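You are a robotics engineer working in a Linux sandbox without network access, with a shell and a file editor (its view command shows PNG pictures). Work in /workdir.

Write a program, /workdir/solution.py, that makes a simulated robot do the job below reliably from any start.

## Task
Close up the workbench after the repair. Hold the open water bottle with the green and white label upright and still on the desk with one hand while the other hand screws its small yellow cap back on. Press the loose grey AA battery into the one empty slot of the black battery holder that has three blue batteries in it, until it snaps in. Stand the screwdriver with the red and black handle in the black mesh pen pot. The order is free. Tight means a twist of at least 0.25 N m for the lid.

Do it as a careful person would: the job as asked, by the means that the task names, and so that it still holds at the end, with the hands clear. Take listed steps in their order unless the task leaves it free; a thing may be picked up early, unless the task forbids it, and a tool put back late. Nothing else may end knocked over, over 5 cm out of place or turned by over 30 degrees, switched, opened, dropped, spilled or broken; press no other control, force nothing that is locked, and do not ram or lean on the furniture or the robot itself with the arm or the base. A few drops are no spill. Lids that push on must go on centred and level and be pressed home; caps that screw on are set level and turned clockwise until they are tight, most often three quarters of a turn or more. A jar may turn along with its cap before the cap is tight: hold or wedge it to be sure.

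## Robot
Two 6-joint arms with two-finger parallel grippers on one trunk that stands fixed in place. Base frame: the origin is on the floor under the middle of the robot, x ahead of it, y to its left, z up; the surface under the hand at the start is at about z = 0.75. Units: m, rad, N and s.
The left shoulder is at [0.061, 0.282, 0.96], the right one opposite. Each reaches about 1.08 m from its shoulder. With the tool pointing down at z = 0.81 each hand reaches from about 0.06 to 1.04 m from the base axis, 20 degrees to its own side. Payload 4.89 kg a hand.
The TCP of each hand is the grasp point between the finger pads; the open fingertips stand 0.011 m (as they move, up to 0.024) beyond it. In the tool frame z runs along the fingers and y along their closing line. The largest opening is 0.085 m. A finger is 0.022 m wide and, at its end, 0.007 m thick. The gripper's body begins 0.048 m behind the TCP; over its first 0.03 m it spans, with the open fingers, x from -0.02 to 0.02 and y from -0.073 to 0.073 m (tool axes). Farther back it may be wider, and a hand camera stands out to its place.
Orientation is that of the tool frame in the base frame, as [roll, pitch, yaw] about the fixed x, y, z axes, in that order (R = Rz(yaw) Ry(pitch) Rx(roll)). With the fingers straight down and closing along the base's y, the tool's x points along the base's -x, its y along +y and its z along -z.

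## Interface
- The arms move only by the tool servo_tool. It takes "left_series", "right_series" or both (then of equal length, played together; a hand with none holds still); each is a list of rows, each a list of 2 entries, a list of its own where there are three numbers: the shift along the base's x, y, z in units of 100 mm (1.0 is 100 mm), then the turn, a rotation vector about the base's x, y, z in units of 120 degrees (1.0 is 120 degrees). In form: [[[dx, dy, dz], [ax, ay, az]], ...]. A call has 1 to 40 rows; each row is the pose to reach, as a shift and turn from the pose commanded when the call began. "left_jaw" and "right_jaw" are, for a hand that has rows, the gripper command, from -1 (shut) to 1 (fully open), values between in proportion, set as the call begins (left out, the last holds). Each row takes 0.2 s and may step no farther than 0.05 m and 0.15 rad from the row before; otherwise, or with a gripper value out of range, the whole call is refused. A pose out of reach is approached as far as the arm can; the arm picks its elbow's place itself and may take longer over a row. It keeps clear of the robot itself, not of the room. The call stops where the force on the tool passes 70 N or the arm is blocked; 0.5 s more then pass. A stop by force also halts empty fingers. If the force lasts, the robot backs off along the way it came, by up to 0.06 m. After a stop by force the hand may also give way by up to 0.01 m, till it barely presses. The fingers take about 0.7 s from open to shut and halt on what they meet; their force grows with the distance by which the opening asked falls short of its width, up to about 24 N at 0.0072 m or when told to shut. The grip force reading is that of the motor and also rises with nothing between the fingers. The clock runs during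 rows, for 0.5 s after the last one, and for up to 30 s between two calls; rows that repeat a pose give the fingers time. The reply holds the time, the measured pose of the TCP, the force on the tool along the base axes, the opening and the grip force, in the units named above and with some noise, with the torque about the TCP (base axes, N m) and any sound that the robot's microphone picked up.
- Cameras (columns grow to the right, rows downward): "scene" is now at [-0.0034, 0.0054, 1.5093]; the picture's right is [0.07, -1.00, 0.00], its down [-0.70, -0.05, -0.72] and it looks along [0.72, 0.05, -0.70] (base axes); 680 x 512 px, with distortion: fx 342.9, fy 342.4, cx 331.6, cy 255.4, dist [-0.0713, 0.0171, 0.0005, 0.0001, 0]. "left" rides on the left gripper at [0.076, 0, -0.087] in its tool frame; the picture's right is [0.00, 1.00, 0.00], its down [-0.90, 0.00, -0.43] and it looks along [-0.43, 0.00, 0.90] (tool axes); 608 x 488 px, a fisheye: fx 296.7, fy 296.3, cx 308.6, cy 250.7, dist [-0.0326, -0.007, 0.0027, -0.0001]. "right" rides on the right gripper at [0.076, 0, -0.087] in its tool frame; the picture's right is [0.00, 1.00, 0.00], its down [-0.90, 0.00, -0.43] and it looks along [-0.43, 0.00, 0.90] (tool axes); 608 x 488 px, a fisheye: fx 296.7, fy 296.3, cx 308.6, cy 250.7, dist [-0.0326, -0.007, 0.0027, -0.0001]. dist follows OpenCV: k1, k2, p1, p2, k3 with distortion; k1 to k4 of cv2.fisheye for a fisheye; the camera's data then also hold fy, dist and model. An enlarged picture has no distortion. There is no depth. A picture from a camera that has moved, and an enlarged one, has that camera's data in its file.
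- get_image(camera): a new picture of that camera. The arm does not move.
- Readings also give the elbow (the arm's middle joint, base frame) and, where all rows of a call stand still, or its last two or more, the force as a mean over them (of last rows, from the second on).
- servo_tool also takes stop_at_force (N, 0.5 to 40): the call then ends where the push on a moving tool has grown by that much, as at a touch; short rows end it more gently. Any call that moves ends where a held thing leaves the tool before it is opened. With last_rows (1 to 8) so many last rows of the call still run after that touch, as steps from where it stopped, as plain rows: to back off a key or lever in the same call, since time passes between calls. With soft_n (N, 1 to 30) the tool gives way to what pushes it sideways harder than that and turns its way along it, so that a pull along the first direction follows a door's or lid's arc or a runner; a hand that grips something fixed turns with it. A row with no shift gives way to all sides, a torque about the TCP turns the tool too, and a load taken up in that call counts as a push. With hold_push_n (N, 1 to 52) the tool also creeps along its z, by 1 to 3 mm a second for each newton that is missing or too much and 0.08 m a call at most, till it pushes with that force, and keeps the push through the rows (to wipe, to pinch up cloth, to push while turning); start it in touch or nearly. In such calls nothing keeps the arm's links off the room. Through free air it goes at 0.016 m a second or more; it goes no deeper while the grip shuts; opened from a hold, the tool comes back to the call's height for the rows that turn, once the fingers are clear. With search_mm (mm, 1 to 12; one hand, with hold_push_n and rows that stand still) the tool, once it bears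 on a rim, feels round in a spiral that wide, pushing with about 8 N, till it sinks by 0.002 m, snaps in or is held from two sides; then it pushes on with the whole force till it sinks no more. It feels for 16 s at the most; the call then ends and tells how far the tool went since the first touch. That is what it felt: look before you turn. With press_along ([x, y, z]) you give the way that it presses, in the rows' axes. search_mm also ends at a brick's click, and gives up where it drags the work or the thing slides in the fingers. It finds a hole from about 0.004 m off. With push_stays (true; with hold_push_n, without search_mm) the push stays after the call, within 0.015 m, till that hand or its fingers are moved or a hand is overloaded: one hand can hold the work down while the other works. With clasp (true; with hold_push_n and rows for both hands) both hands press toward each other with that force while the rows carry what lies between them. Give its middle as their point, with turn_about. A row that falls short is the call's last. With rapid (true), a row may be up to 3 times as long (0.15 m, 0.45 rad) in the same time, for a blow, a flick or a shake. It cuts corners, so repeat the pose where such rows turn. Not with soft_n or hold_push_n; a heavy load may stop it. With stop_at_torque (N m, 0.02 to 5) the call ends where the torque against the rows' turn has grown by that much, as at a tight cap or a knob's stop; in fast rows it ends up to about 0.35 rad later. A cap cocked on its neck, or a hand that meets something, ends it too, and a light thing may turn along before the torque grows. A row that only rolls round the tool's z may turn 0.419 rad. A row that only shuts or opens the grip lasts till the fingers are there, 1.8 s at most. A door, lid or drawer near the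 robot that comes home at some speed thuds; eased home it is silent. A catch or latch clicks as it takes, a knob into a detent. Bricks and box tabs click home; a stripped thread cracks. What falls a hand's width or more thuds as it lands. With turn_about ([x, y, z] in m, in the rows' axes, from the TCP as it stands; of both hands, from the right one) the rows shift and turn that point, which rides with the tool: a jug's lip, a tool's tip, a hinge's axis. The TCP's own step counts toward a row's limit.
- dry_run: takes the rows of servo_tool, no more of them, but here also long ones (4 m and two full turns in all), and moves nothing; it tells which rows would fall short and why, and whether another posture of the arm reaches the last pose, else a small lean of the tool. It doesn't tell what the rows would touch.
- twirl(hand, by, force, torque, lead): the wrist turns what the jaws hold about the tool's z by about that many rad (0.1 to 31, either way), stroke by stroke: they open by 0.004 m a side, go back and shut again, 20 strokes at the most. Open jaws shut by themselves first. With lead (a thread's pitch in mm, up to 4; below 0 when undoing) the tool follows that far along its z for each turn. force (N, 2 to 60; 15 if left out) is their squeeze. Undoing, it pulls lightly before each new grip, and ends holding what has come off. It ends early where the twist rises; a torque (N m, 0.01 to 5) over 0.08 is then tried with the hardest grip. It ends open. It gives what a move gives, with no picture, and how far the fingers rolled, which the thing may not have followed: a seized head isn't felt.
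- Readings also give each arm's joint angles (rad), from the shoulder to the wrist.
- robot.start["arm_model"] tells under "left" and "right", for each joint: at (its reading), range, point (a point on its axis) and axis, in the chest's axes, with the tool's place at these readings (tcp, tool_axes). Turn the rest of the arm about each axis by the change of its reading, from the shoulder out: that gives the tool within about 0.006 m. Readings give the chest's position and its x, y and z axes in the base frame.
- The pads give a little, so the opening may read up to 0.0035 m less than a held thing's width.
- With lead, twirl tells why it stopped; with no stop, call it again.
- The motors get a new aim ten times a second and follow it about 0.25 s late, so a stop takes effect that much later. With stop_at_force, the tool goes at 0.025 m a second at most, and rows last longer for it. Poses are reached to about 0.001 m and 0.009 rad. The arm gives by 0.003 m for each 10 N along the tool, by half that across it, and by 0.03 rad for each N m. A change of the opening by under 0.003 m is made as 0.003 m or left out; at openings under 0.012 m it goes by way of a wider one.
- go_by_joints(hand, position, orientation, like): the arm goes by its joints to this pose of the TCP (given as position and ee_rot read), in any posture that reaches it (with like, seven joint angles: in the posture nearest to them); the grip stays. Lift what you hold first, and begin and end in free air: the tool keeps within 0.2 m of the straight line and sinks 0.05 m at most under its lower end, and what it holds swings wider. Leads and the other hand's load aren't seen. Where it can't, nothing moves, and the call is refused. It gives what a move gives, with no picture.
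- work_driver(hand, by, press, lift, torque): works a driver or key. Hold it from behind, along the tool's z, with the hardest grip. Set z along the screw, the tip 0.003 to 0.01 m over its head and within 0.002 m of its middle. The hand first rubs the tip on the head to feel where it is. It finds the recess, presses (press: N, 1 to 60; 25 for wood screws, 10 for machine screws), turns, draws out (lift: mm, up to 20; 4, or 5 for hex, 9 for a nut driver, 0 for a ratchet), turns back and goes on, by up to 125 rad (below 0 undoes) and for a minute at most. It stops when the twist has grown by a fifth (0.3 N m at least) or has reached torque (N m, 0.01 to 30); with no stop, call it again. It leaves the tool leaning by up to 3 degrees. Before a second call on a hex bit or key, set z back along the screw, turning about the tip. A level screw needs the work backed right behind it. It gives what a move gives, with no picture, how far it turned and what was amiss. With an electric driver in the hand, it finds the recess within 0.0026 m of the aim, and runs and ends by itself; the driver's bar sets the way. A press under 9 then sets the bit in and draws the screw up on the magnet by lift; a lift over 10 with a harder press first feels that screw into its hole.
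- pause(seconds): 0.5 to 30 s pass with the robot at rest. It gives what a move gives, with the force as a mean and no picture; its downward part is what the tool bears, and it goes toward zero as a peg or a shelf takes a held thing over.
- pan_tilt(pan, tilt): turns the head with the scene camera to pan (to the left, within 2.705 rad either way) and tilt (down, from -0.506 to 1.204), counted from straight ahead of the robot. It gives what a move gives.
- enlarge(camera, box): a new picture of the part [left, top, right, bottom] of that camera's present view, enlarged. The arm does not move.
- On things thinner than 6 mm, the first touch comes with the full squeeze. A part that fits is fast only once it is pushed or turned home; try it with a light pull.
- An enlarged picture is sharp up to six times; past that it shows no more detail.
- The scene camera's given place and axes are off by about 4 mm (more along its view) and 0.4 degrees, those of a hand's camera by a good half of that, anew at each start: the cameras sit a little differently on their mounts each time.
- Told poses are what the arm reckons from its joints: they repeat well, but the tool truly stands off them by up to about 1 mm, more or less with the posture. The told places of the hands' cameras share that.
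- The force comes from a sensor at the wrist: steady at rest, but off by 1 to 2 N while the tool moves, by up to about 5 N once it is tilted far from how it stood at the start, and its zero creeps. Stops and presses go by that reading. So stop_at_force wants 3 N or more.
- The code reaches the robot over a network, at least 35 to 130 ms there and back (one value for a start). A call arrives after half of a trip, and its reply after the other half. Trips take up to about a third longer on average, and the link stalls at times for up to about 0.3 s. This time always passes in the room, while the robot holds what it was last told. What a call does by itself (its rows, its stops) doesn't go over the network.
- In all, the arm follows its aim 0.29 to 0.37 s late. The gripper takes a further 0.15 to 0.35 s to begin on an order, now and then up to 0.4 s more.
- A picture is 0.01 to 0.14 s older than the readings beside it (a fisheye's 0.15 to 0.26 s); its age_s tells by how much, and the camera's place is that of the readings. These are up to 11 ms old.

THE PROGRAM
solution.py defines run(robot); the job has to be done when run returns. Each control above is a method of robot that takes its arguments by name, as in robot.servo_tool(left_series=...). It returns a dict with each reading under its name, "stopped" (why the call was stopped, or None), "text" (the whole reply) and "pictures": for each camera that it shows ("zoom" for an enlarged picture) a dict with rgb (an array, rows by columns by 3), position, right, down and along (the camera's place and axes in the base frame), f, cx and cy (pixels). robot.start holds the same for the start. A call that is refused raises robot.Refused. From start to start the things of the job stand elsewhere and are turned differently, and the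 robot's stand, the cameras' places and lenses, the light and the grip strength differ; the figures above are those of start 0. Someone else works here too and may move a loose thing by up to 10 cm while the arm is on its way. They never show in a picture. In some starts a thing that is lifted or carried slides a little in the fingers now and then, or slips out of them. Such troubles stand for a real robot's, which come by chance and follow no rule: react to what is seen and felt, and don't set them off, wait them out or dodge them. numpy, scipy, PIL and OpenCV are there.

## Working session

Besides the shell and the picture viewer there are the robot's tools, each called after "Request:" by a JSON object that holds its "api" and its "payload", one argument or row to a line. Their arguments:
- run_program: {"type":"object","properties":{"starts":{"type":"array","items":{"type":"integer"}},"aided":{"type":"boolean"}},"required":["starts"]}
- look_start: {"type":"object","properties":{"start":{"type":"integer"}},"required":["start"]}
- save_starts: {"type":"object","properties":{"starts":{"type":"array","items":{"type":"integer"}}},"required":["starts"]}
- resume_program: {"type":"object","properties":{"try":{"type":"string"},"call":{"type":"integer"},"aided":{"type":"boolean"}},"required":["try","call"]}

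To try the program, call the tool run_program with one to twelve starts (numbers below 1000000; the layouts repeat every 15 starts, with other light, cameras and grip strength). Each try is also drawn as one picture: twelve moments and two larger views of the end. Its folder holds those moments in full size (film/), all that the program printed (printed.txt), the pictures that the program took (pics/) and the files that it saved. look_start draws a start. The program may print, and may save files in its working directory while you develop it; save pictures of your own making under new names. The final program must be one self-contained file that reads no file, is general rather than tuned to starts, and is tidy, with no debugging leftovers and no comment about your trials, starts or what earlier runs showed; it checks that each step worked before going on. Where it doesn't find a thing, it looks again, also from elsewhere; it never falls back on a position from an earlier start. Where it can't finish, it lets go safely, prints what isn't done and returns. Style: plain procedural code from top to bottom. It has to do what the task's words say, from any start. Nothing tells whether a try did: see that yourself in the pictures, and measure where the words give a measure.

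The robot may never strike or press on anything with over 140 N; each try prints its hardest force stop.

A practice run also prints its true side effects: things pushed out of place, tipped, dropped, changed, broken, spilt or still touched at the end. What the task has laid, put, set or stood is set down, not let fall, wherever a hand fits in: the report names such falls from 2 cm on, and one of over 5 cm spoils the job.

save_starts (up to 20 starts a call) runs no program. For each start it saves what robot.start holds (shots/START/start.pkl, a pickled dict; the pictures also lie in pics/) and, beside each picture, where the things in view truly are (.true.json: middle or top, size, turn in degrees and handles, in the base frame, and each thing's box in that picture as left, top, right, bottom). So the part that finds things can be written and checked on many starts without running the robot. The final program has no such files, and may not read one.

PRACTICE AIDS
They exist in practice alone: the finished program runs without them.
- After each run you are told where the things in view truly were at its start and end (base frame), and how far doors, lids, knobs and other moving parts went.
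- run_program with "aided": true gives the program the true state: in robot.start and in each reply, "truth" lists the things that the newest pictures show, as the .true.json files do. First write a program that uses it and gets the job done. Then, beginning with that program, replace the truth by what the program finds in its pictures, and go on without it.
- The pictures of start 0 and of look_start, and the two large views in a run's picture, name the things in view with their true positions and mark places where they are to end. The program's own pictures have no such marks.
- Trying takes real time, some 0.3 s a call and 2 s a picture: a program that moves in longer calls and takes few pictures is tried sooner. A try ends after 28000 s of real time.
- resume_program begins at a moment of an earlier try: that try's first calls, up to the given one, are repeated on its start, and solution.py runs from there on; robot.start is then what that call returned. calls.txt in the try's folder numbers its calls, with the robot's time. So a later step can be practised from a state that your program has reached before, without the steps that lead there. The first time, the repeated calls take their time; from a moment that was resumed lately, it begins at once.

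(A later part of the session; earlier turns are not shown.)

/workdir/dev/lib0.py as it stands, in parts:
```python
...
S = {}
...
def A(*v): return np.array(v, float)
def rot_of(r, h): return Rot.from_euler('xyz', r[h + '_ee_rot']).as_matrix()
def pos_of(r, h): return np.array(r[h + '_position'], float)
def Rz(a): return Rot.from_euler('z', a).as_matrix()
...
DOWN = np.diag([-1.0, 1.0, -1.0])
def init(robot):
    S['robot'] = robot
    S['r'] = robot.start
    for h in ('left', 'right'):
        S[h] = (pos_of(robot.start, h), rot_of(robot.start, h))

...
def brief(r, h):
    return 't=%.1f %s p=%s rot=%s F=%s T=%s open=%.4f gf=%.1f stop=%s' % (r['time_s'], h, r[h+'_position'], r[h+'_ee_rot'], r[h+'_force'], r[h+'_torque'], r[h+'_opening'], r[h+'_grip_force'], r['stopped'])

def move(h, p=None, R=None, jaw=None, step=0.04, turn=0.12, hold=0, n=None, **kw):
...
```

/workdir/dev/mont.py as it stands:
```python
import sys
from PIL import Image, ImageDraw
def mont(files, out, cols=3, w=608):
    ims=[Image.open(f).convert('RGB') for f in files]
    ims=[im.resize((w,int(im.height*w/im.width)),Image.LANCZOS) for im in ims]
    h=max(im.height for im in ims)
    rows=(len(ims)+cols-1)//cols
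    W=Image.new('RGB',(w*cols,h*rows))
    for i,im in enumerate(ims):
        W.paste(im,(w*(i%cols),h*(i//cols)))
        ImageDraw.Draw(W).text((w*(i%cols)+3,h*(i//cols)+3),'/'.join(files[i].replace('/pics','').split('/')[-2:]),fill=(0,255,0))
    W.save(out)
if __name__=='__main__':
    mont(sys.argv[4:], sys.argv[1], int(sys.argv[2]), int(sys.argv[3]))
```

View /tmp/a.png

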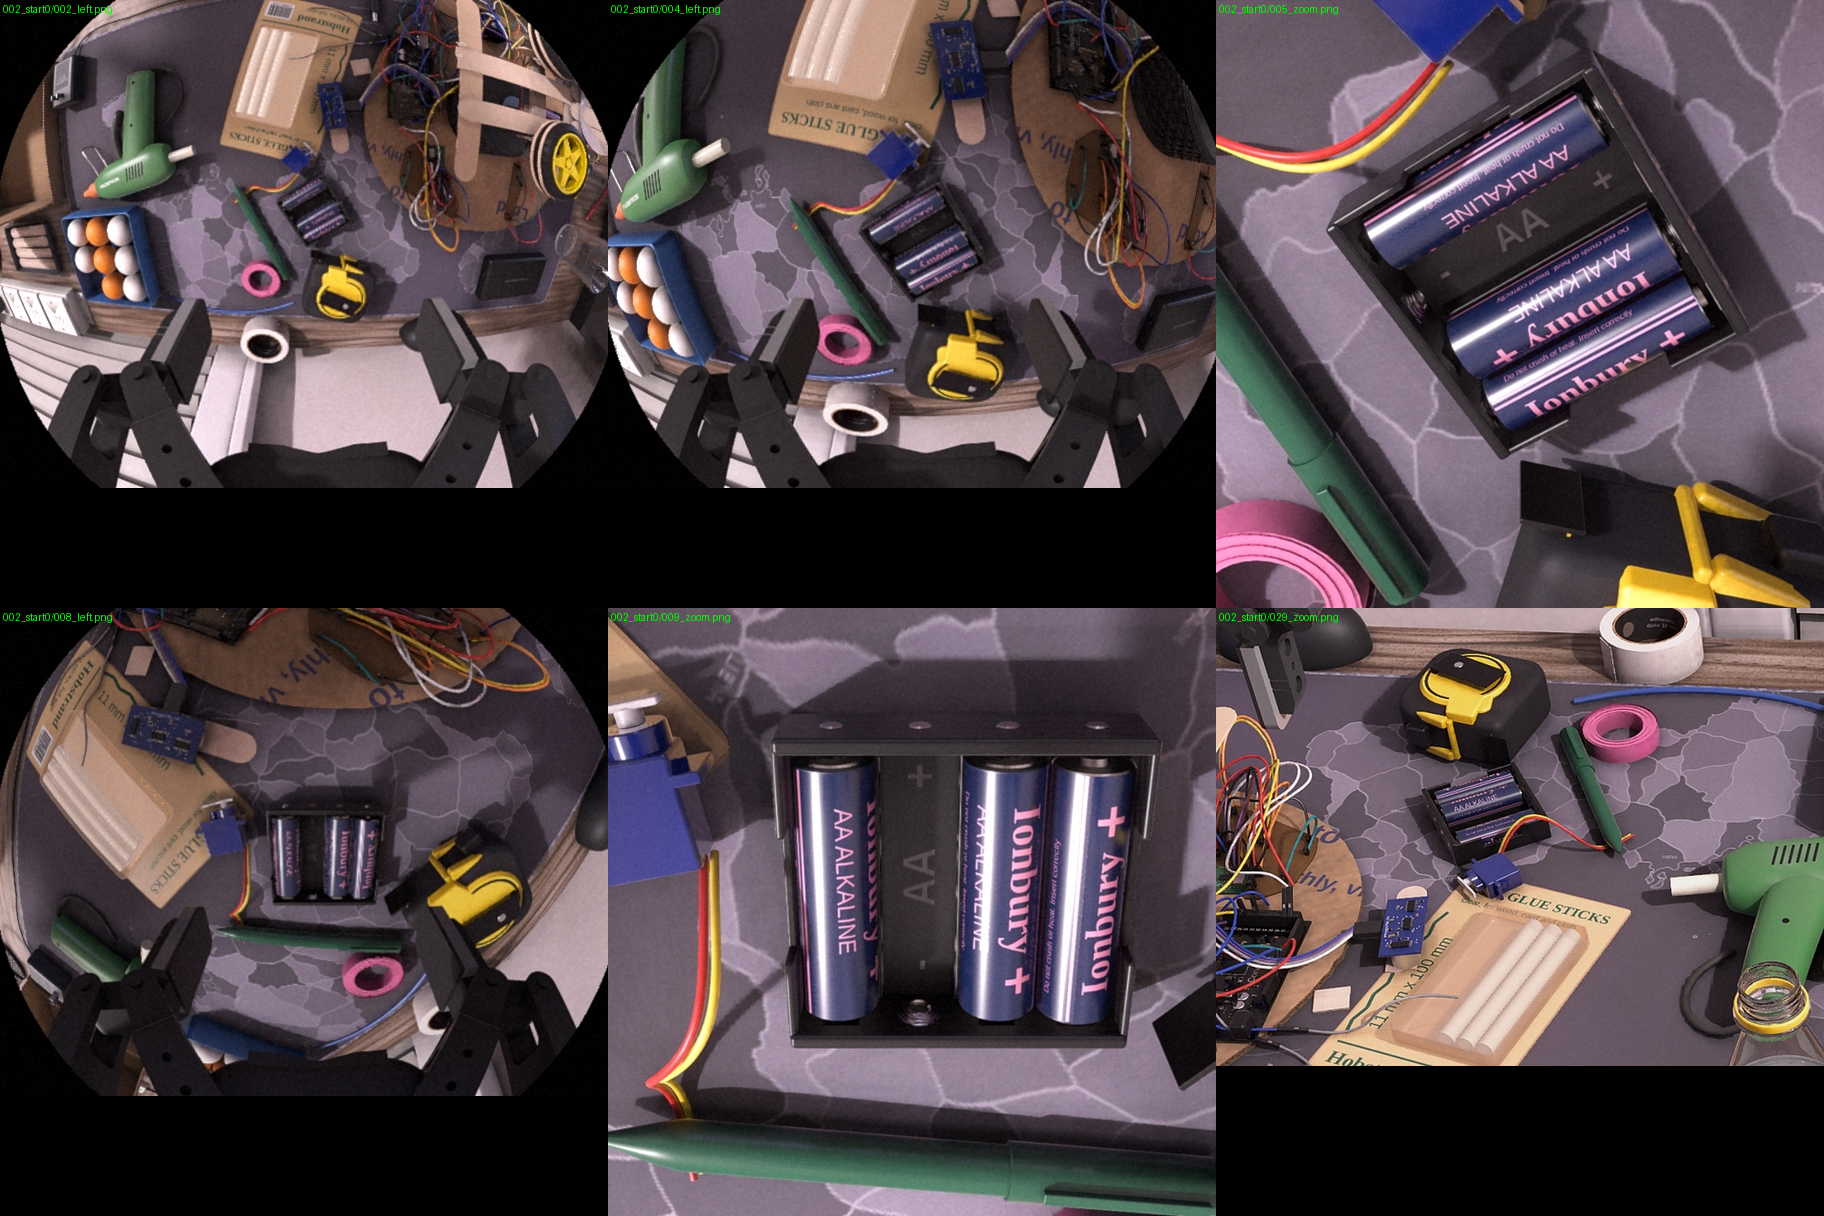

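View /tmp/b.png

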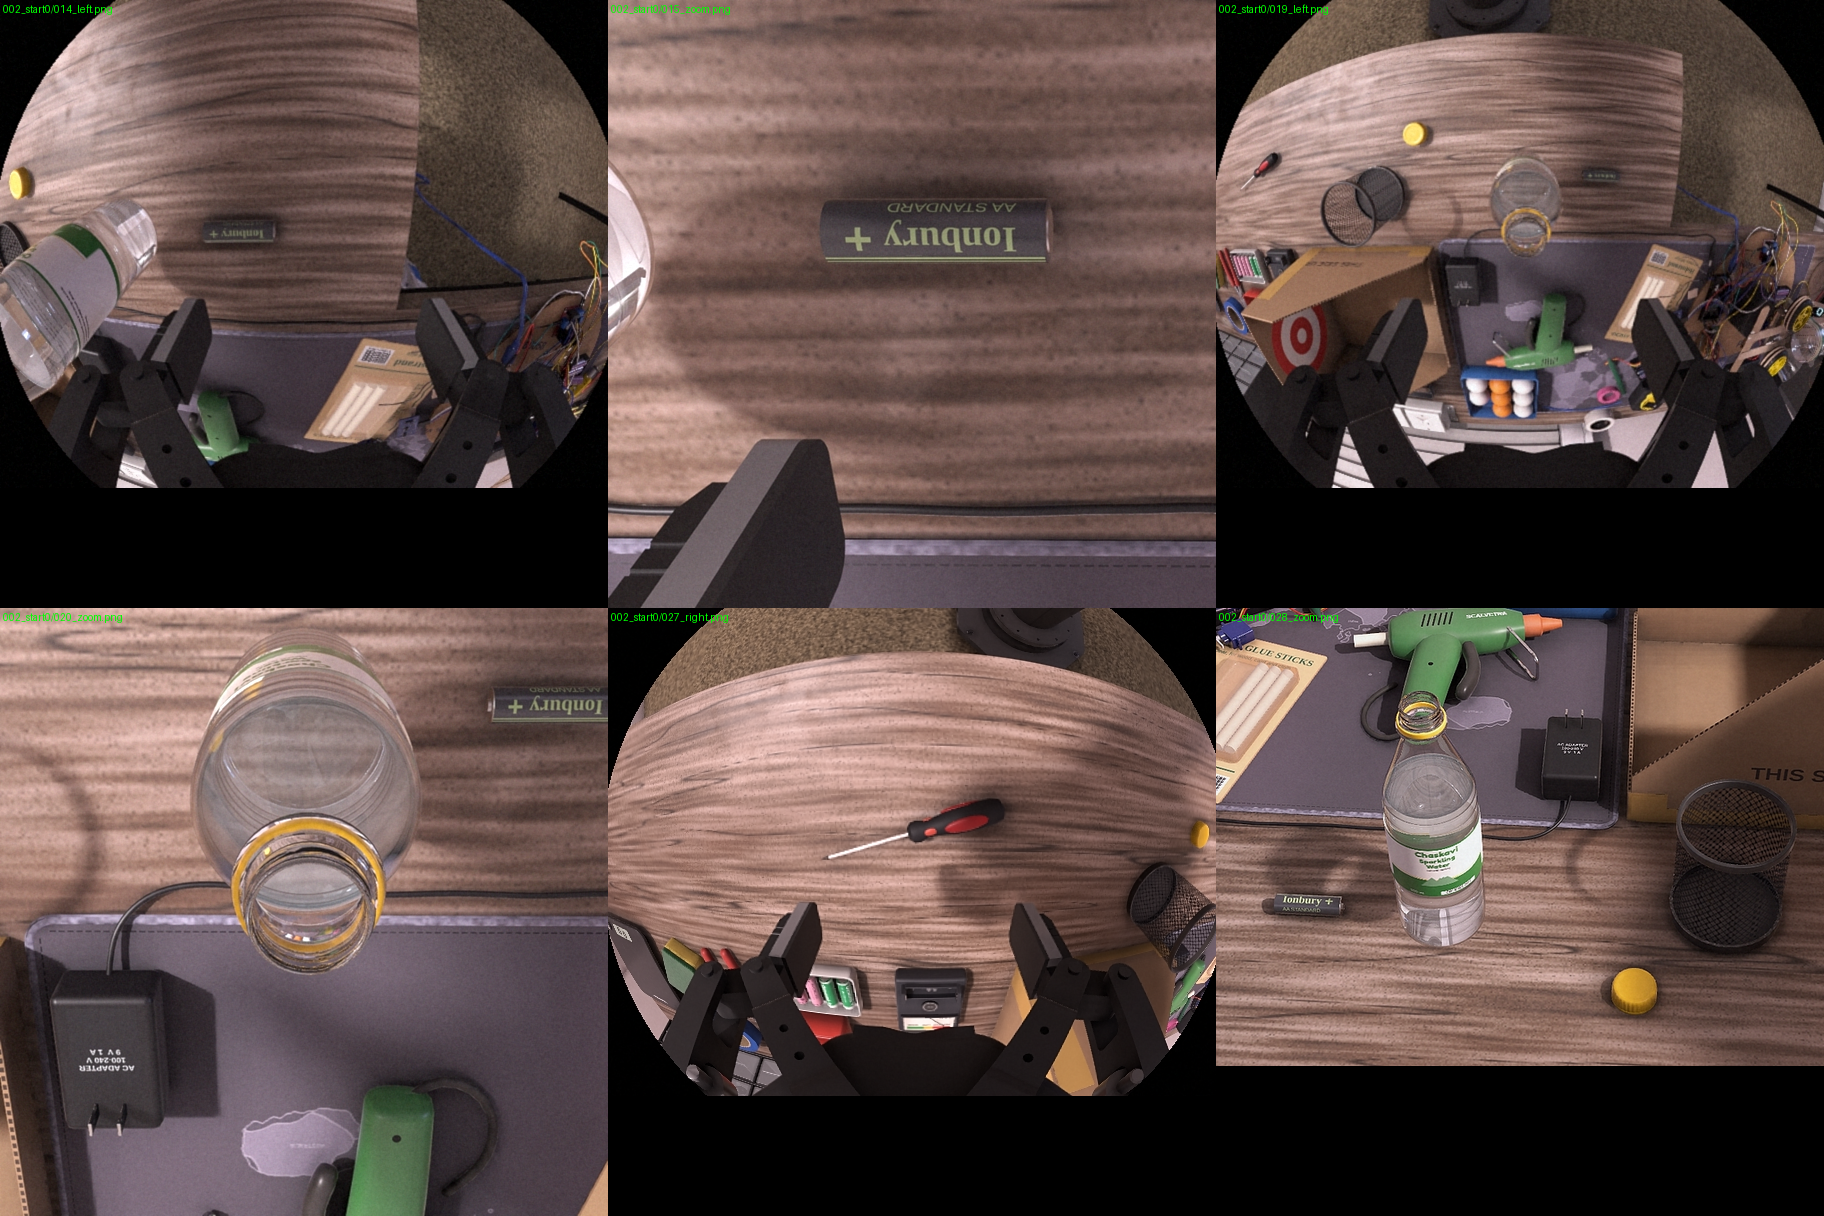

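```bash
cd /workdir; cat >> dev/lib0.py <<'EOF'

def tip(w):
    return 0.024 - (0.05715 - np.sqrt(0.05715 ** 2 - (w / 2 - 0.0049) ** 2)) * 13 / 14.1

def truth(r, name, near=None):
    ts = [t for t in r.get('truth', []) if t['name'] == name]
    if near is not None:
        ts.sort(key=lambda t: np.linalg.norm(np.array(t['centre']) - near))
    return {k: v for k, v in ts[0].items() if k not in ('size', 'box')} if ts else None

def project(pic, P):
    P = np.atleast_2d(P) - pic['position']
    x, y, z = P @ pic['right'], P @ pic['down'], P @ pic['along']
    m = pic.get('model')
    if m == 'fisheye':
        r = np.hypot(x, y) + 1e-12
        t = np.arctan2(r, z); k = pic['dist']
        s = t * (1 + k[0]*t**2 + k[1]*t**4 + k[2]*t**6 + k[3]*t**8) / r
        u, v = x * s, y * s
    else:
        u, v = x / z, y / z
        if m == 'radial':
            k = pic['dist']; r2 = u*u + v*v
            g = 1 + k[0]*r2 + k[1]*r2**2 + k[4]*r2**3
            u, v = u*g + 2*k[2]*u*v + k[3]*(r2 + 2*u*u), v*g + k[2]*(r2 + 2*v*v) + 2*k[3]*u*v
    return np.c_[pic['f'] * u + pic['cx'], pic.get('fy', pic['f']) * v + pic['cy']]

def cam(h):
    if h == 'scene':
        return S.get('scene') or S['robot'].start['pictures']['scene']
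    p, R = pos_of(S['r'], h), rot_of(S['r'], h)
    return dict(position=p + R @ A(0.076, 0, -0.087), right=R @ A(0, 1, 0), down=R @ A(-0.9022, 0, -0.4311), along=R @ A(-0.4311, 0, 0.9022), f=296.7, cx=308.6, cy=250.7, model='fisheye', dist=[-0.0326, -0.007, 0.0027, -0.0001])

def zoom(h, P, half=80):
    u, v = project(cam(h), P)[0]
    W, H = (680, 512) if h == 'scene' else (608, 488)
    u = np.clip(u, half, W - half); v = np.clip(v, half, H - half)
    r = S['robot'].enlarge(camera=h, box=[int(u - half), int(v - half), int(u + half), int(v + half)])
    return r

def extra(r):
    keep = [l for l in r['text'].split('\n') if not l.startswith(('left_', 'right_', 'chest', 'head', 'time_s'))]
    print('   >>', ' | '.join(keep))
EOF
cat dev/lib0.py > solution.py; cat >> solution.py <<'EOF'

def run(robot):
    init(robot)
    h = 'left'
    Rp = Rz(np.radians(-90)) @ DOWN
    move(h, A(0.57, 0.32, 1.05), Rp, jaw=0.0)
    move(h, A(0.52, 0.28, 0.80), Rp)
    r = move(h, A(0.52, 0.28, 0.76), Rp, stop_at_force=4, step=0.002); extra(r)
    r = robot.pause(seconds=0.5); print(brief(r, h))
    move(h, A(0.52, 0.28, 0.82), Rp, jaw=0.035)
    move(h, A(0.57, 0.23, 0.82), Rp)
    move(h, A(0.57, 0.23, 0.757 - 0.003 + tip(0.014)), Rp, step=0.01, hold=1)
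    r = move(h, jaw=0.0, hold=4); extra(r)
    move(h, A(0.57, 0.23, 0.85))
    r = zoom(h, A(0.57, 0.23, 0.83), 110); print(truth(r, 'AA battery', A(0.57, 0.23, 0.83)))
    move(h, A(0.57, 0.30, 0.90))
    move(h, A(0.75, 0.30, 0.90), Rz(np.radians(20)) @ DOWN)
    Rs = Rz(np.radians(122)) @ DOWN
    slot = A(0.9217, 0.3727, 0.762)
    move(h, slot + A(0, 0, 0.12), Rs)
    move(h, slot + A(0, 0, 0.05), Rs, hold=1)
    r = zoom(h, slot, 110); print(truth(r, 'AA battery', slot + A(0, 0, 0.03)))
    r = move(h, slot + A(0, 0, 0.02), Rs, step=0.001, stop_at_force=4); extra(r)
    r = zoom(h, slot, 110); print(truth(r, 'AA battery', slot + A(0, 0, 0.01)))
    move(h, S[h][0] + A(0, 0, 0.001))
    r = move(h, jaw=0.022, hold=3); extra(r)
    move(h, slot + A(0, 0, 0.06))
    r = zoom(h, slot, 80); print(truth(r, 'AA battery', slot + A(0, 0, 0.0)))
    r = move(h, jaw=0.0, hold=3); extra(r)
    r = move(h, slot + A(0, 0, 0.025), Rs, step=0.001, stop_at_force=4); extra(r)
    for k in range(8):
        r = move(h, S[h][0] - A(0, 0, 0.0015), hold=2); extra(r)
        if r[h + '_force'][2] > 35: break
    move(h, slot + A(0, 0, 0.06))
    r = zoom(h, slot, 80); print(truth(r, 'AA battery', slot + A(0, 0, 0.0)), truth(r, 'spare battery holder'))
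EOF
```

```text
(no output)
```

Request:
{"api": "run_program", "payload": {
  "starts": [0],
  "aided": true
}}

```text
start 0: the program ran to its end; ended at 60 s after 33 calls; force stops 0; side effects: none; picture: runs/003_start0/film.png
truly, at the start (base frame, m): water bottle middle [0.572, 0.132, 0.856], turned -77.0 degrees; spare holder's second slot middle [0.922, 0.373, 0.76], turned 122.0 degrees; cross-head screwdriver middle [0.52, -0.352, 0.759], turned 107.0 degrees; pen pot middle [0.589, -0.075, 0.799], turned -18.0 degrees; jumper wire middle [0.715, 0.491, 0.83]; jumper wire middle [0.707, 0.507, 0.833]; near flywheel middle [0.725, 0.574, 0.9], turned to -0.0 degrees (shut 0.0, open 360.0); adapter cord middle [0.655, 0.234, 0.752]; AA battery middle [0.57, 0.23, 0.757], turned -90.0 degrees; lid middle [0.51, -0.01, 0.756], turned -90.0 degrees; target box middle [0.783, -0.12, 0.851], turned -90.0 degrees; hot glue stick middle [0.768, 0.312, 0.763], turned -16.0 degrees; hot glue stick middle [0.771, 0.323, 0.763], turned -16.0 degrees; hot glue stick middle [0.774, 0.335, 0.763], turned -16.0 degrees; jumper wire middle [0.746, 0.39, 0.762]; opened glue stick pack middle [0.775, 0.349, 0.76], turned -106.0 degrees
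truly, at the end (base frame, m): water bottle middle [0.572, 0.132, 0.856], turned -77.0 degrees; spare holder's second slot middle [0.922, 0.373, 0.76], turned 122.0 degrees; cross-head screwdriver middle [0.52, -0.352, 0.759], turned 107.0 degrees; pen pot middle [0.589, -0.075, 0.799], turned -18.0 degrees; AA battery middle [0.922, 0.372, 0.762], turned 122.0 degrees; AA battery middle [0.909, 0.365, 0.762], turned -58.0 degrees; AA battery middle [0.934, 0.38, 0.762], turned -58.0 degrees; spare battery holder middle [0.928, 0.376, 0.761], turned -58.0 degrees; AA battery middle [0.947, 0.388, 0.762], turned 122.0 degrees; servo lead middle [0.901, 0.323, 0.768]; servo lead middle [0.9, 0.321, 0.768]; wired servo with a white horn middle [0.867, 0.36, 0.76], turned 43.0 degrees; desk mat middle [0.876, 0.406, 0.751], turned -90.0 degrees; tape measure hook middle [0.999, 0.376, 0.773], slid to -0.0 (shut 0.0, open 0.058); green pen middle [0.96, 0.317, 0.759], turned 26.0 degrees; tape measure middle [1.026, 0.406, 0.776], turned -104.0 degrees
truly, parts that move: near flywheel turns from 0 (shut) to 360 (open) degrees: -0 at the start, -0 to -0 on the way, -0 at the end; tape measure hook slides from 0 (shut) to 58 (open) mm: -0 at the start, -0 to -0 on the way, -0 at the end
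t=[3.14, 0.0, -1.01] F=[0.7, 0.3, 1.5] T=[-0.01, 0.08, 0.01] open=0.0000 gf=14.7 stop=stopped in row 28 (left hand): the force on the tool changed by as much as was asked; the commanded pose now lies on the row's line, as far along as the tool got
   >> left joints allow a turn about the tool's z of: [5.061, -0.873] | stopped in row 28 (left hand): the force on the tool changed by as much as was asked; the commanded pose now lies on the row's line, as far along as the tool got
t=48.7 left p=[0.9218, 0.3733, 0.7984] rot=[3.14, -0.002, -1.01] F=[0.5, 0.2, 3.0] T=[-0.03, 0.08, 0.01] open=0.0000 gf=14.1 stop=None
   >> left joints allow a turn about the tool's z of: [5.061, -0.873]
t=50.1 left p=[0.922, 0.3733, 0.7979] rot=[3.141, -0.002, -1.01] F=[0.5, 0.1, 5.6] T=[0.03, 0.13, 0.01] open=0.0000 gf=14.4 stop=None
   >> left joints allow a turn about the tool's z of: [5.061, -0.873]
t=51.5 left p=[0.9217, 0.3732, 0.7958] rot=[3.141, -0.002, -1.01] F=[0.5, 0.6, 4.9] T=[-0.07, 0.11, 0.01] open=0.0000 gf=14.1 stop=None
   >> left joints allow a turn about the tool's z of: [5.061, -0.873]
t=52.9 left p=[0.9217, 0.373, 0.7949] rot=[3.141, -0.002, -1.01] F=[0.8, 0.7, 5.0] T=[-0.07, 0.12, 0.0] open=0.0000 gf=14.1 stop=None
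   >> left joints allow a turn about the tool's z of: [5.061, -0.873] | heard: snap
t=54.2 left p=[0.922, 0.3734, 0.7933] rot=[3.141, -0.002, -1.01] F=[0.4, 0.3, 5.3] T=[0.01, 0.11, -0.01] open=0.0000 gf=14.6 stop=None
   >> left joints allow a turn about the tool's z of: [5.061, -0.873]
t=55.6 left p=[0.9217, 0.3733, 0.7932] rot=[-3.14, -0.002, -1.011] F=[1.7, 0.0, 7.6] T=[0.01, 0.01, 0.02] open=0.0000 gf=13.7 stop=None
   >> left joints allow a turn about the tool's z of: [5.061, -0.873]
t=57.0 left p=[0.9218, 0.3733, 0.7931] rot=[-3.142, 0.0, -1.011] F=[-1.1, 0.4, 9.9] T=[-0.04, 0.18, 0.0] open=0.0000 gf=14.5 stop=None
   >> left joints allow a turn about the tool's z of: [5.061, -0.873]
t=58.4 left p=[0.9218, 0.3733, 0.7931] rot=[-3.142, 0.0, -1.011] F=[-2.0, 0.4, 12.1] T=[-0.03, 0.15, 0.01] open=0.0000 gf=14.0 stop=None
   >> left joints allow a turn about the tool's z of: [5.061, -0.873]
t=59.5 left p=[0.9214, 0.372, 0.8218] rot=[3.14, 0.0, -1.01] F=[0.1, -0.2, -0.5] T=[0.03, 0.03, 0.0] open=0.0000 gf=18.2 stop=None
{'name': 'AA battery', 'centre': [0.922, 0.372, 0.762], 'yaw': 122.0, 'tilt': 2, 'foot_top_z': [0.755, 0.769]} {'name': 'spare battery holder', 'centre': [0.928, 0.376, 0.761], 'yaw': -58.0, 'tilt': 0, 'foot_top_z': [0.753, 0.77]}
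```

```bash
cd /workdir; grep -v "joints allow.*\]$" runs/003_start0/printed.txt | cut -c1-250; P=runs/003_start0/pics; python3 dev/mont.py /tmp/a.png 3 500 $P/*zoom.png runs/003_start0/film/05*
```

```text
t=3.6 left p=[0.5701, 0.3201, 1.0503] rot=[-3.14, 0.002, 1.573] F=[0.5, -0.3, 0.2] T=[0.04, 0.09, 0.0] open=0.0000 gf=19.6 stop=None
t=5.8 left p=[0.5199, 0.2795, 0.8005] rot=[-3.138, 0.0, 1.574] F=[0.6, -0.2, 0.4] T=[0.04, 0.1, -0.01] open=0.0000 gf=19.7 stop=None
t=9.6 left p=[0.5201, 0.2798, 0.774] rot=[-3.14, 0.002, 1.574] F=[0.7, 0.3, 0.8] T=[-0.05, 0.07, 0.01] open=0.0000 gf=19.4 stop=stopped in row 16 (left hand): the force on the tool changed by as much as was asked; the commanded pose now lies on the r
   >> left joints allow a turn about the tool's z of: [1.396, -4.538] | stopped in row 16 (left hand): the force on the tool changed by as much as was asked; the commanded pose now lies on the row's line, as far along as the tool got
t=10.7 left p=[0.5201, 0.2798, 0.774] rot=[-3.14, 0.002, 1.574] F=[0.7, -0.3, 0.5] T=[0.05, 0.09, 0.02] open=0.0000 gf=19.3 stop=None
t=11.8 left p=[0.5197, 0.2801, 0.82] rot=[3.14, 0.002, 1.568] F=[0.3, 0.0, -0.3] T=[0.0, 0.04, -0.01] open=0.0347 gf=0.1 stop=None
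t=13.0 left p=[0.5691, 0.2298, 0.8201] rot=[3.142, 0.0, 1.569] F=[0.2, 0.3, -0.2] T=[-0.05, 0.03, 0.0] open=0.0347 gf=0.2 stop=None
t=15.0 left p=[0.5699, 0.2298, 0.778] rot=[3.14, 0.002, 1.569] F=[0.4, -0.5, 0.5] T=[0.08, 0.07, 0.01] open=0.0347 gf=0.0 stop=None
t=17.6 left p=[0.5699, 0.2298, 0.7779] rot=[3.14, 0.002, 1.569] F=[0.4, -0.5, 0.4] T=[0.07, 0.08, 0.01] open=0.0144 gf=24.0 stop=None
t=18.8 left p=[0.5697, 0.2299, 0.8497] rot=[3.14, 0.002, 1.569] F=[0.5, -0.5, -0.8] T=[0.08, 0.09, -0.01] open=0.0144 gf=23.3 stop=None
{'name': 'AA battery', 'centre': [0.57, 0.23, 0.829], 'yaw': -90.0, 'tilt': 1, 'foot_top_z': [0.822, 0.837]}
t=20.2 left p=[0.5697, 0.3005, 0.9004] rot=[3.14, 0.002, 1.569] F=[0.4, -0.7, 0.1] T=[0.12, 0.06, -0.01] open=0.0144 gf=23.8 stop=None
t=24.2 left p=[0.75, 0.2999, 0.9003] rot=[3.138, -0.004, -2.794] F=[0.5, 0.4, -0.5] T=[-0.05, 0.06, 0.01] open=0.0144 gf=23.9 stop=None
t=28.0 left p=[0.9213, 0.3727, 0.8824] rot=[3.14, 0.0, -1.018] F=[0.5, 0.2, -0.3] T=[-0.02, 0.07, 0.0] open=0.0144 gf=24.5 stop=None
t=29.4 left p=[0.9215, 0.3725, 0.8125] rot=[-3.141, -0.002, -1.019] F=[0.2, -0.5, 0.3] T=[0.07, 0.03, 0.01] open=0.0144 gf=23.7 stop=None
{'name': 'AA battery', 'centre': [0.922, 0.373, 0.792], 'yaw': 122.0, 'tilt': 8, 'foot_top_z': [0.784, 0.8]}
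t=34.9 left p=[0.9216, 0.3726, 0.7936] rot=[-3.141, 0.0, -1.019] F=[0.3, -0.1, 0.5] T=[0.03, 0.05, 0.02] open=0.0144 gf=24.1 stop=stopped in row 24 (left hand): the force on the tool changed by as much as was asked; the commanded pose now lies on the
   >> left joints allow a turn about the tool's z of: [5.061, -1.047] | stopped in row 24 (left hand): the force on the tool changed by as much as was asked; the commanded pose now lies on the row's line, as far along as the tool got
{'name': 'AA battery', 'centre': [0.921, 0.373, 0.773], 'yaw': 122.0, 'tilt': 8, 'foot_top_z': [0.765, 0.781]}
t=36.0 left p=[0.9213, 0.3728, 0.7944] rot=[3.14, 0.0, -1.019] F=[0.5, -0.5, -0.3] T=[0.09, 0.07, 0.01] open=0.0144 gf=23.9 stop=None
t=38.2 left p=[0.9213, 0.3728, 0.7945] rot=[3.14, 0.0, -1.019] F=[0.6, -0.2, 0.2] T=[0.04, 0.09, 0.01] open=0.0221 gf=0.1 stop=None
t=39.1 left p=[0.9213, 0.3725, 0.8215] rot=[3.14, 0.0, -1.019] F=[0.1, 0.0, 0.1] T=[0.02, 0.03, 0.0] open=0.0221 gf=0.1 stop=None
{'name': 'AA battery', 'centre': [0.922, 0.373, 0.768], 'yaw': 122.0, 'tilt': 3, 'foot_top_z': [0.76, 0.776]}
t=41.2 left p=[0.9214, 0.3726, 0.8218] rot=[3.14, 0.0, -1.019] F=[0.5, 0.0, 0.0] T=[0.01, 0.08, 0.0] open=0.0000 gf=18.0 stop=None
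t=47.4 left p=[0.9218, 0.3733, 0.7985] rot=[3.14, 0.0, -1.01] F=[0.7, 0.3, 1.5] T=[-0.01, 0.08, 0.01] open=0.0000 gf=14.7 stop=stopped in row 28 (left hand): the force on the tool changed by as much as was asked; the commanded pose now lies on the ro
   >> left joints allow a turn about the tool's z of: [5.061, -0.873] | stopped in row 28 (left hand): the force on the tool changed by as much as was asked; the commanded pose now lies on the row's line, as far along as the tool got
t=48.7 left p=[0.9218, 0.3733, 0.7984] rot=[3.14, -0.002, -1.01] F=[0.5, 0.2, 3.0] T=[-0.03, 0.08, 0.01] open=0.0000 gf=14.1 stop=None
t=50.1 left p=[0.922, 0.3733, 0.7979] rot=[3.141, -0.002, -1.01] F=[0.5, 0.1, 5.6] T=[0.03, 0.13, 0.01] open=0.0000 gf=14.4 stop=None
t=51.5 left p=[0.9217, 0.3732, 0.7958] rot=[3.141, -0.002, -1.01] F=[0.5, 0.6, 4.9] T=[-0.07, 0.11, 0.01] open=0.0000 gf=14.1 stop=None
t=52.9 left p=[0.9217, 0.373, 0.7949] rot=[3.141, -0.002, -1.01] F=[0.8, 0.7, 5.0] T=[-0.07, 0.12, 0.0] open=0.0000 gf=14.1 stop=None
   >> left joints allow a turn about the tool's z of: [5.061, -0.873] | heard: snap
t=54.2 left p=[0.922, 0.3734, 0.7933] rot=[3.141, -0.002, -1.01] F=[0.4, 0.3, 5.3] T=[0.01, 0.11, -0.01] open=0.0000 gf=14.6 stop=None
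t=55.6 left p=[0.9217, 0.3733, 0.7932] rot=[-3.14, -0.002, -1.011] F=[1.7, 0.0, 7.6] T=[0.01, 0.01, 0.02] open=0.0000 gf=13.7 stop=None
t=57.0 left p=[0.9218, 0.3733, 0.7931] rot=[-3.142, 0.0, -1.011] F=[-1.1, 0.4, 9.9] T=[-0.04, 0.18, 0.0] open=0.0000 gf=14.5 stop=None
t=58.4 left p=[0.9218, 0.3733, 0.7931] rot=[-3.142, 0.0, -1.011] F=[-2.0, 0.4, 12.1] T=[-0.03, 0.15, 0.01] open=0.0000 gf=14.0 stop=None
t=59.5 left p=[0.9214, 0.372, 0.8218] rot=[3.14, 0.0, -1.01] F=[0.1, -0.2, -0.5] T=[0.03, 0.03, 0.0] open=0.0000 gf=18.2 stop=None
{'name': 'AA battery', 'centre': [0.922, 0.372, 0.762], 'yaw': 122.0, 'tilt': 2, 'foot_top_z': [0.755, 0.769]} {'name': 'spare battery holder', 'centre': [0.928, 0.376, 0.761], 'yaw': -58.0, 'tilt': 0, 'foot_top_z': [0.753, 0.77]}
```

View /tmp/a.png

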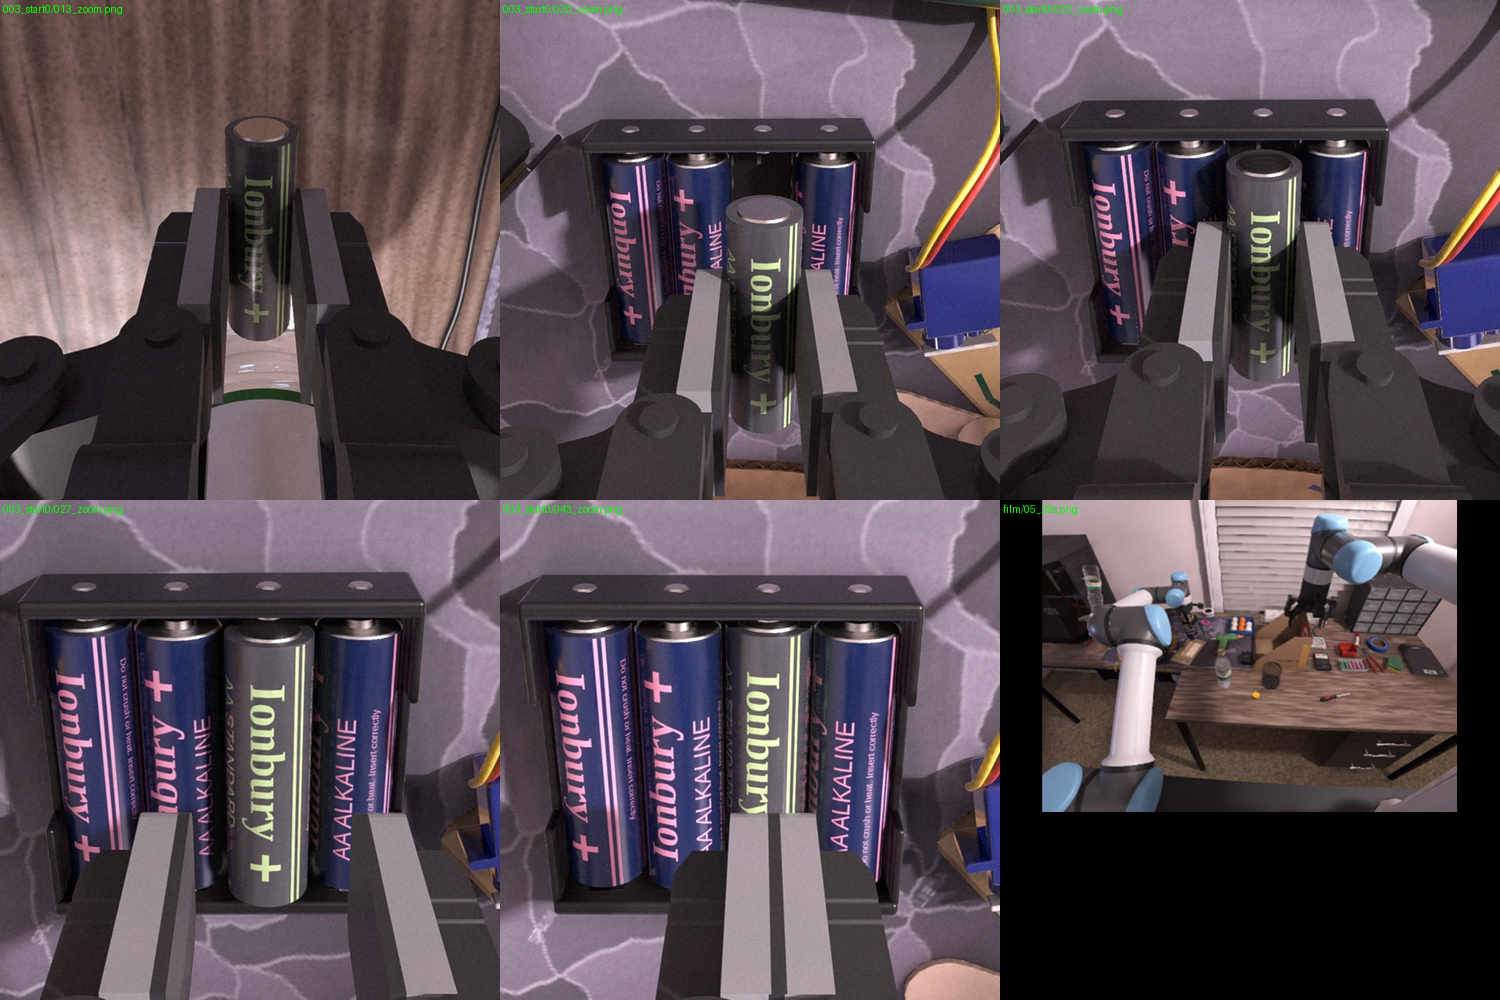

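View /workdir/runs/003_start0/film.png

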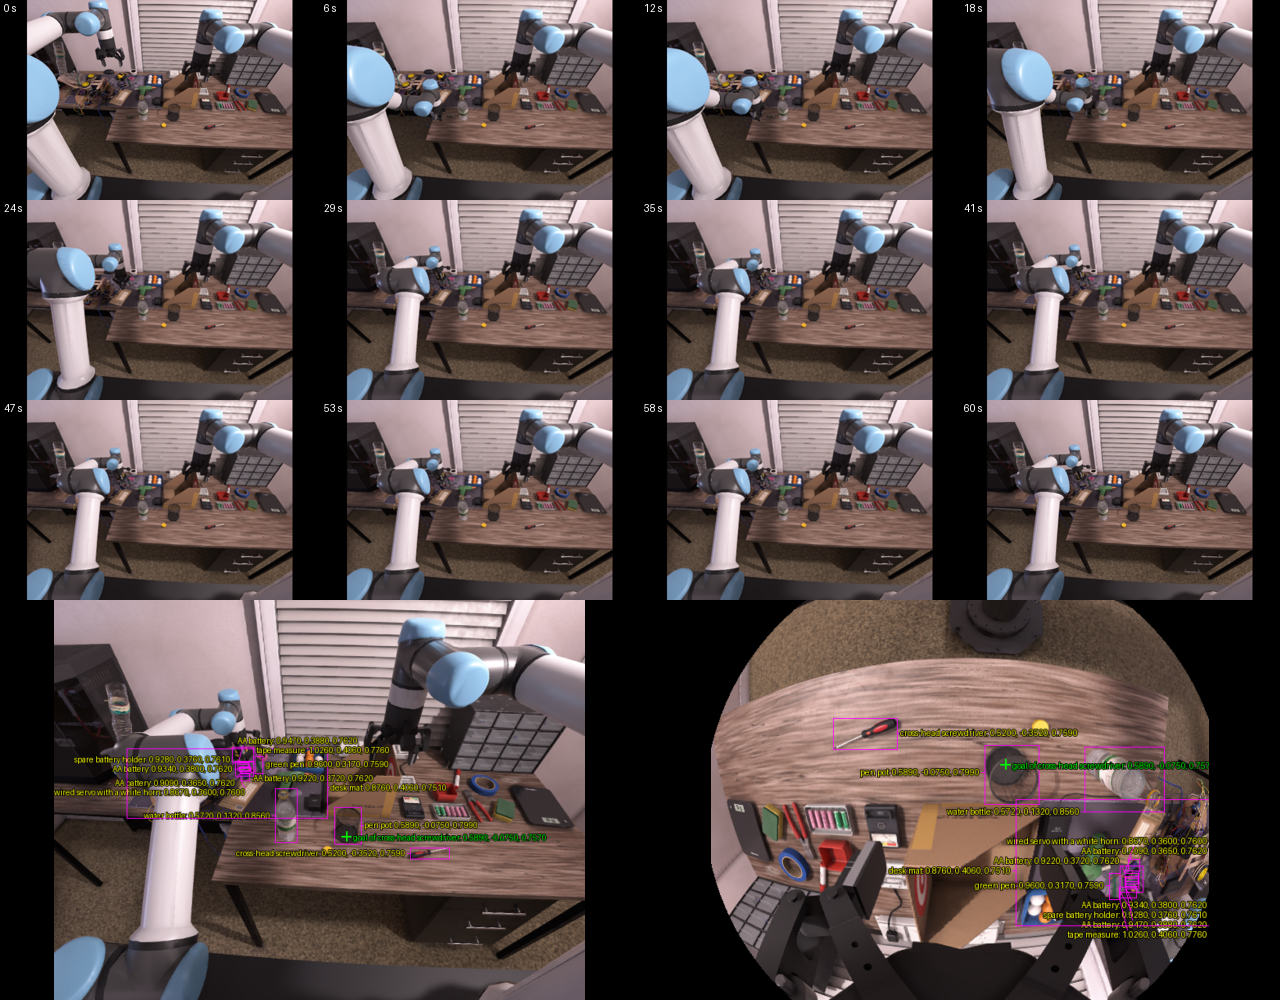

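```bash
cd /workdir; cat >> dev/lib0.py <<'EOF'

def side(az, t):
    z = A(np.cos(az) * np.cos(t), np.sin(az) * np.cos(t), -np.sin(t))
    x = A(np.cos(az) * np.sin(t), np.sin(az) * np.sin(t), np.cos(t))
    return np.c_[x, np.cross(z, x), z]
EOF
cat dev/lib0.py > solution.py; cat >> solution.py <<'EOF'

def run(robot):
    init(robot)
    r = zoom('scene', A(0.6, 0.29, 1.18), 60)
    r = zoom('scene', A(0.52, -0.156, 1.18), 60)
    B = A(0.572, 0.132, 0.865)
    h = 'left'
    az = np.radians(-50)
    R = side(az, np.radians(12))
    d = A(np.cos(az), np.sin(az), 0)
    p0 = B - 0.12 * d
    move(h, p0 + A(0, 0, 0.22), Rz(az + np.pi) @ DOWN @ Rz(np.pi))
    r = move(h, p0 + A(0, 0, 0.2), R); print(r['left_joint angles']); extra(r)
    r = move(h, p0, R); print(r['left_joint angles'])
    robot.get_image(camera='left')
    r = move(h, B, R, step=0.02, hold=1); print(r['left_joint angles'])
    robot.get_image(camera='left')
    r = move(h, jaw=0.066, hold=2); extra(r)
    r = move(h, jaw=0.062, hold=2); extra(r)
    r = move(h, jaw=0.056, hold=2); extra(r)
    r = robot.get_image(camera='left'); print(truth(r, 'water bottle'))
    r = robot.get_image(camera='scene')
    h = 'right'
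    C = A(0.51, -0.01, 0.756)
    Rc = Rz(np.radians(0)) @ DOWN
    move(h, C + A(0, 0, 0.33), Rc, jaw=0.05)
    move(h, C + A(0, 0, 0.1), Rc)
    zoom(h, C, 50)
    move(h, A(C[0], C[1], 0.753 + tip(0.032)), Rc, step=0.02, hold=1)
    r = move(h, jaw=0.0, hold=3); extra(r)
    move(h, C + A(0, 0, 0.28))
    r = zoom(h, S[h][0] - A(0, 0, 0.02), 80); print(truth(r, 'lid'))
    move(h, A(B[0], B[1], 1.02), Rc, hold=1)
    r = zoom(h, A(B[0], B[1], 0.97), 80); print(truth(r, 'lid'))
    move(h, A(B[0], B[1], 0.995), Rc, hold=1)
    r = robot.get_image(camera='left'); print(truth(r, 'lid'))
    r = move(h, A(B[0], B[1], 0.97), Rc, step=0.001, stop_at_force=4); extra(r)
    r = zoom('left', A(B[0], B[1], 0.96), 100); print(truth(r, 'lid'))
    r = move(h, hold=4, hold_push_n=6); extra(r)
    r = zoom('left', A(B[0], B[1], 0.96), 100); print(truth(r, 'lid'))
    for k in range(3):
        r = robot.twirl(hand=h, by=6.0, force=24, torque=0.35, lead=2.7); print(brief(r, h)); print(brief(r, 'left')); extra(r)
        S['r'] = r
        r2 = zoom('left', A(B[0], B[1], 0.96), 100); print(truth(r2, 'lid'), truth(r2, 'water bottle'))
        if r['stopped']: break
    r = zoom('scene', A(B[0], B[1], 0.96), 60)
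EOF
```

```text
(no output)
```

Request:
{"api": "run_program", "payload": {
  "starts": [0],
  "aided": true
}}

```text
start 0: the program ran to its end; ended at 68 s after 31 calls; force stops 0; side effects: bottle is still touched; picture: runs/004_start0/film.png
truly, at the start (base frame, m): water bottle middle [0.572, 0.132, 0.856], turned -77.0 degrees; spare holder's second slot middle [0.922, 0.373, 0.76], turned 122.0 degrees; cross-head screwdriver middle [0.52, -0.352, 0.759], turned 107.0 degrees; pen pot middle [0.589, -0.075, 0.799], turned -18.0 degrees; jumper wire middle [0.715, 0.491, 0.83]; jumper wire middle [0.707, 0.507, 0.833]; near flywheel middle [0.725, 0.574, 0.9], turned to -0.0 degrees (shut 0.0, open 360.0); adapter cord middle [0.655, 0.234, 0.752]; AA battery middle [0.57, 0.23, 0.757], turned -90.0 degrees; lid middle [0.51, -0.01, 0.756], turned -90.0 degrees; target box middle [0.783, -0.12, 0.851], turned -90.0 degrees; hot glue stick middle [0.768, 0.312, 0.763], turned -16.0 degrees; hot glue stick middle [0.771, 0.323, 0.763], turned -16.0 degrees; hot glue stick middle [0.774, 0.335, 0.763], turned -16.0 degrees; jumper wire middle [0.746, 0.39, 0.762]; opened glue stick pack middle [0.775, 0.349, 0.76], turned -106.0 degrees
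truly, at the end (base frame, m): water bottle middle [0.572, 0.133, 0.857], turned -76.0 degrees; cross-head screwdriver middle [0.52, -0.352, 0.759], turned 107.0 degrees; pen pot middle [0.589, -0.075, 0.799], turned -18.0 degrees; lid middle [0.572, 0.132, 0.96], turned 11.0 degrees; AA battery middle [0.57, 0.23, 0.757], turned -90.0 degrees; adapter cord middle [0.655, 0.234, 0.752]; 9 volt adapter middle [0.722, 0.045, 0.776], turned -90.0 degrees; hot glue stick middle [0.768, 0.312, 0.763], turned -16.0 degrees; glue gun middle [0.825, 0.145, 0.771], turned -78.0 degrees; hot glue stick middle [0.771, 0.323, 0.763], turned -16.0 degrees; hot glue stick middle [0.774, 0.335, 0.763], turned -16.0 degrees; opened glue stick pack middle [0.775, 0.349, 0.76], turned -106.0 degrees; jumper wire middle [0.702, 0.408, 0.755]; jumper wire middle [0.746, 0.39, 0.762]; barrel plug middle [0.681, 0.441, 0.758], turned -178.0 degrees; target box middle [0.783, -0.12, 0.851], turned -90.0 degrees
truly, parts that move: near flywheel turns from 0 (shut) to 360 (open) degrees: -0 at the start, -0 to -0 on the way, -0 at the end; test button slides from 0 (shut) to 2 (open) mm: -0 at the start, -0 to -0 on the way, -0 at the end
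141, 0.0, 3.142] F=[-0.1, -0.3, 0.0] T=[0.03, -0.01, 0.02] open=0.0317 gf=23.6 stop=None
   >> right joints allow a turn about the tool's z of: [2.443, -3.491]
t=29.4 right p=[0.5102, -0.0099, 1.0364] rot=[3.141, 0.0, 3.142] F=[0.4, 0.4, -1.1] T=[-0.05, 0.06, 0.0] open=0.0312 gf=24.0 stop=None
{'name': 'lid', 'centre': [0.51, -0.01, 1.018], 'yaw': -83.0, 'tilt': 0, 'foot_top_z': [1.012, 1.025]}
t=31.3 right p=[0.5712, 0.1323, 1.0198] rot=[3.141, 0.0, 3.142] F=[0.5, -0.2, -0.1] T=[0.03, 0.07, 0.0] open=0.0312 gf=23.7 stop=None
{'name': 'lid', 'centre': [0.571, 0.132, 1.002], 'yaw': -83.0, 'tilt': 0, 'foot_top_z': [0.995, 1.008]}
t=32.6 right p=[0.5719, 0.1321, 0.9949] rot=[3.141, 0.0, 3.142] F=[0.3, -0.1, 0.1] T=[0.02, 0.06, 0.02] open=0.0312 gf=23.6 stop=None
{'name': 'lid', 'centre': [0.572, 0.132, 0.977], 'yaw': -83.0, 'tilt': 0, 'foot_top_z': [0.97, 0.983]}
t=37.2 right p=[0.5722, 0.1321, 0.9807] rot=[3.141, 0.0, 3.142] F=[0.4, -0.4, 0.1] T=[0.03, 0.04, 0.01] open=0.0312 gf=24.2 stop=stopped in row 19 (right hand): the force on the tool changed by as much as was asked; the commanded pose now lies on the row's line, as far along as the tool got
   >> right joints allow a turn about the tool's z of: [2.269, -3.665] | stopped in row 19 (right hand): the force on the tool changed by as much as was asked; the commanded pose now lies on the row's line, as far along as the tool got
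{'name': 'lid', 'centre': [0.572, 0.132, 0.963], 'yaw': -83.0, 'tilt': 0, 'foot_top_z': [0.956, 0.97]}
t=39.0 right p=[0.5723, 0.1321, 0.9807] rot=[3.141, 0.002, 3.142] F=[-0.4, -0.7, 6.0] T=[-0.03, 0.09, 0.01] open=0.0312 gf=23.2 stop=None
   >> right joints allow a turn about the tool's z of: [2.269, -3.665]
{'name': 'lid', 'centre': [0.572, 0.132, 0.963], 'yaw': -83.0, 'tilt': 0, 'foot_top_z': [0.956, 0.969]}
t=68.1 right p=[0.5722, 0.1322, 0.9785] rot=[3.14, 0.004, 2.636] F=[0.4, 0.6, 0.0] T=[-0.1, 0.07, 0.01] open=0.0477 gf=0.1 stop=the twist at the wrist rose to the torque asked for
t=68.1 left p=[0.5719, 0.1317, 0.8652] rot=[-3.138, -1.365, -0.876] F=[2.9, -4.3, -0.1] T=[0.13, 0.1, 0.11] open=0.0616 gf=15.1 stop=the twist at the wrist rose to the torque asked for
   >> fingers rolled: 4.049 | strokes: 4 | stopped: the twist at the wrist rose to the torque asked for
{'name': 'lid', 'centre': [0.572, 0.132, 0.96], 'yaw': 11.0, 'tilt': 0, 'foot_top_z': [0.954, 0.967]} {'name': 'water bottle', 'centre': [0.572, 0.133, 0.857], 'yaw': -76.0, 'tilt': 0, 'foot_top_z': [0.75, 0.963]}
```

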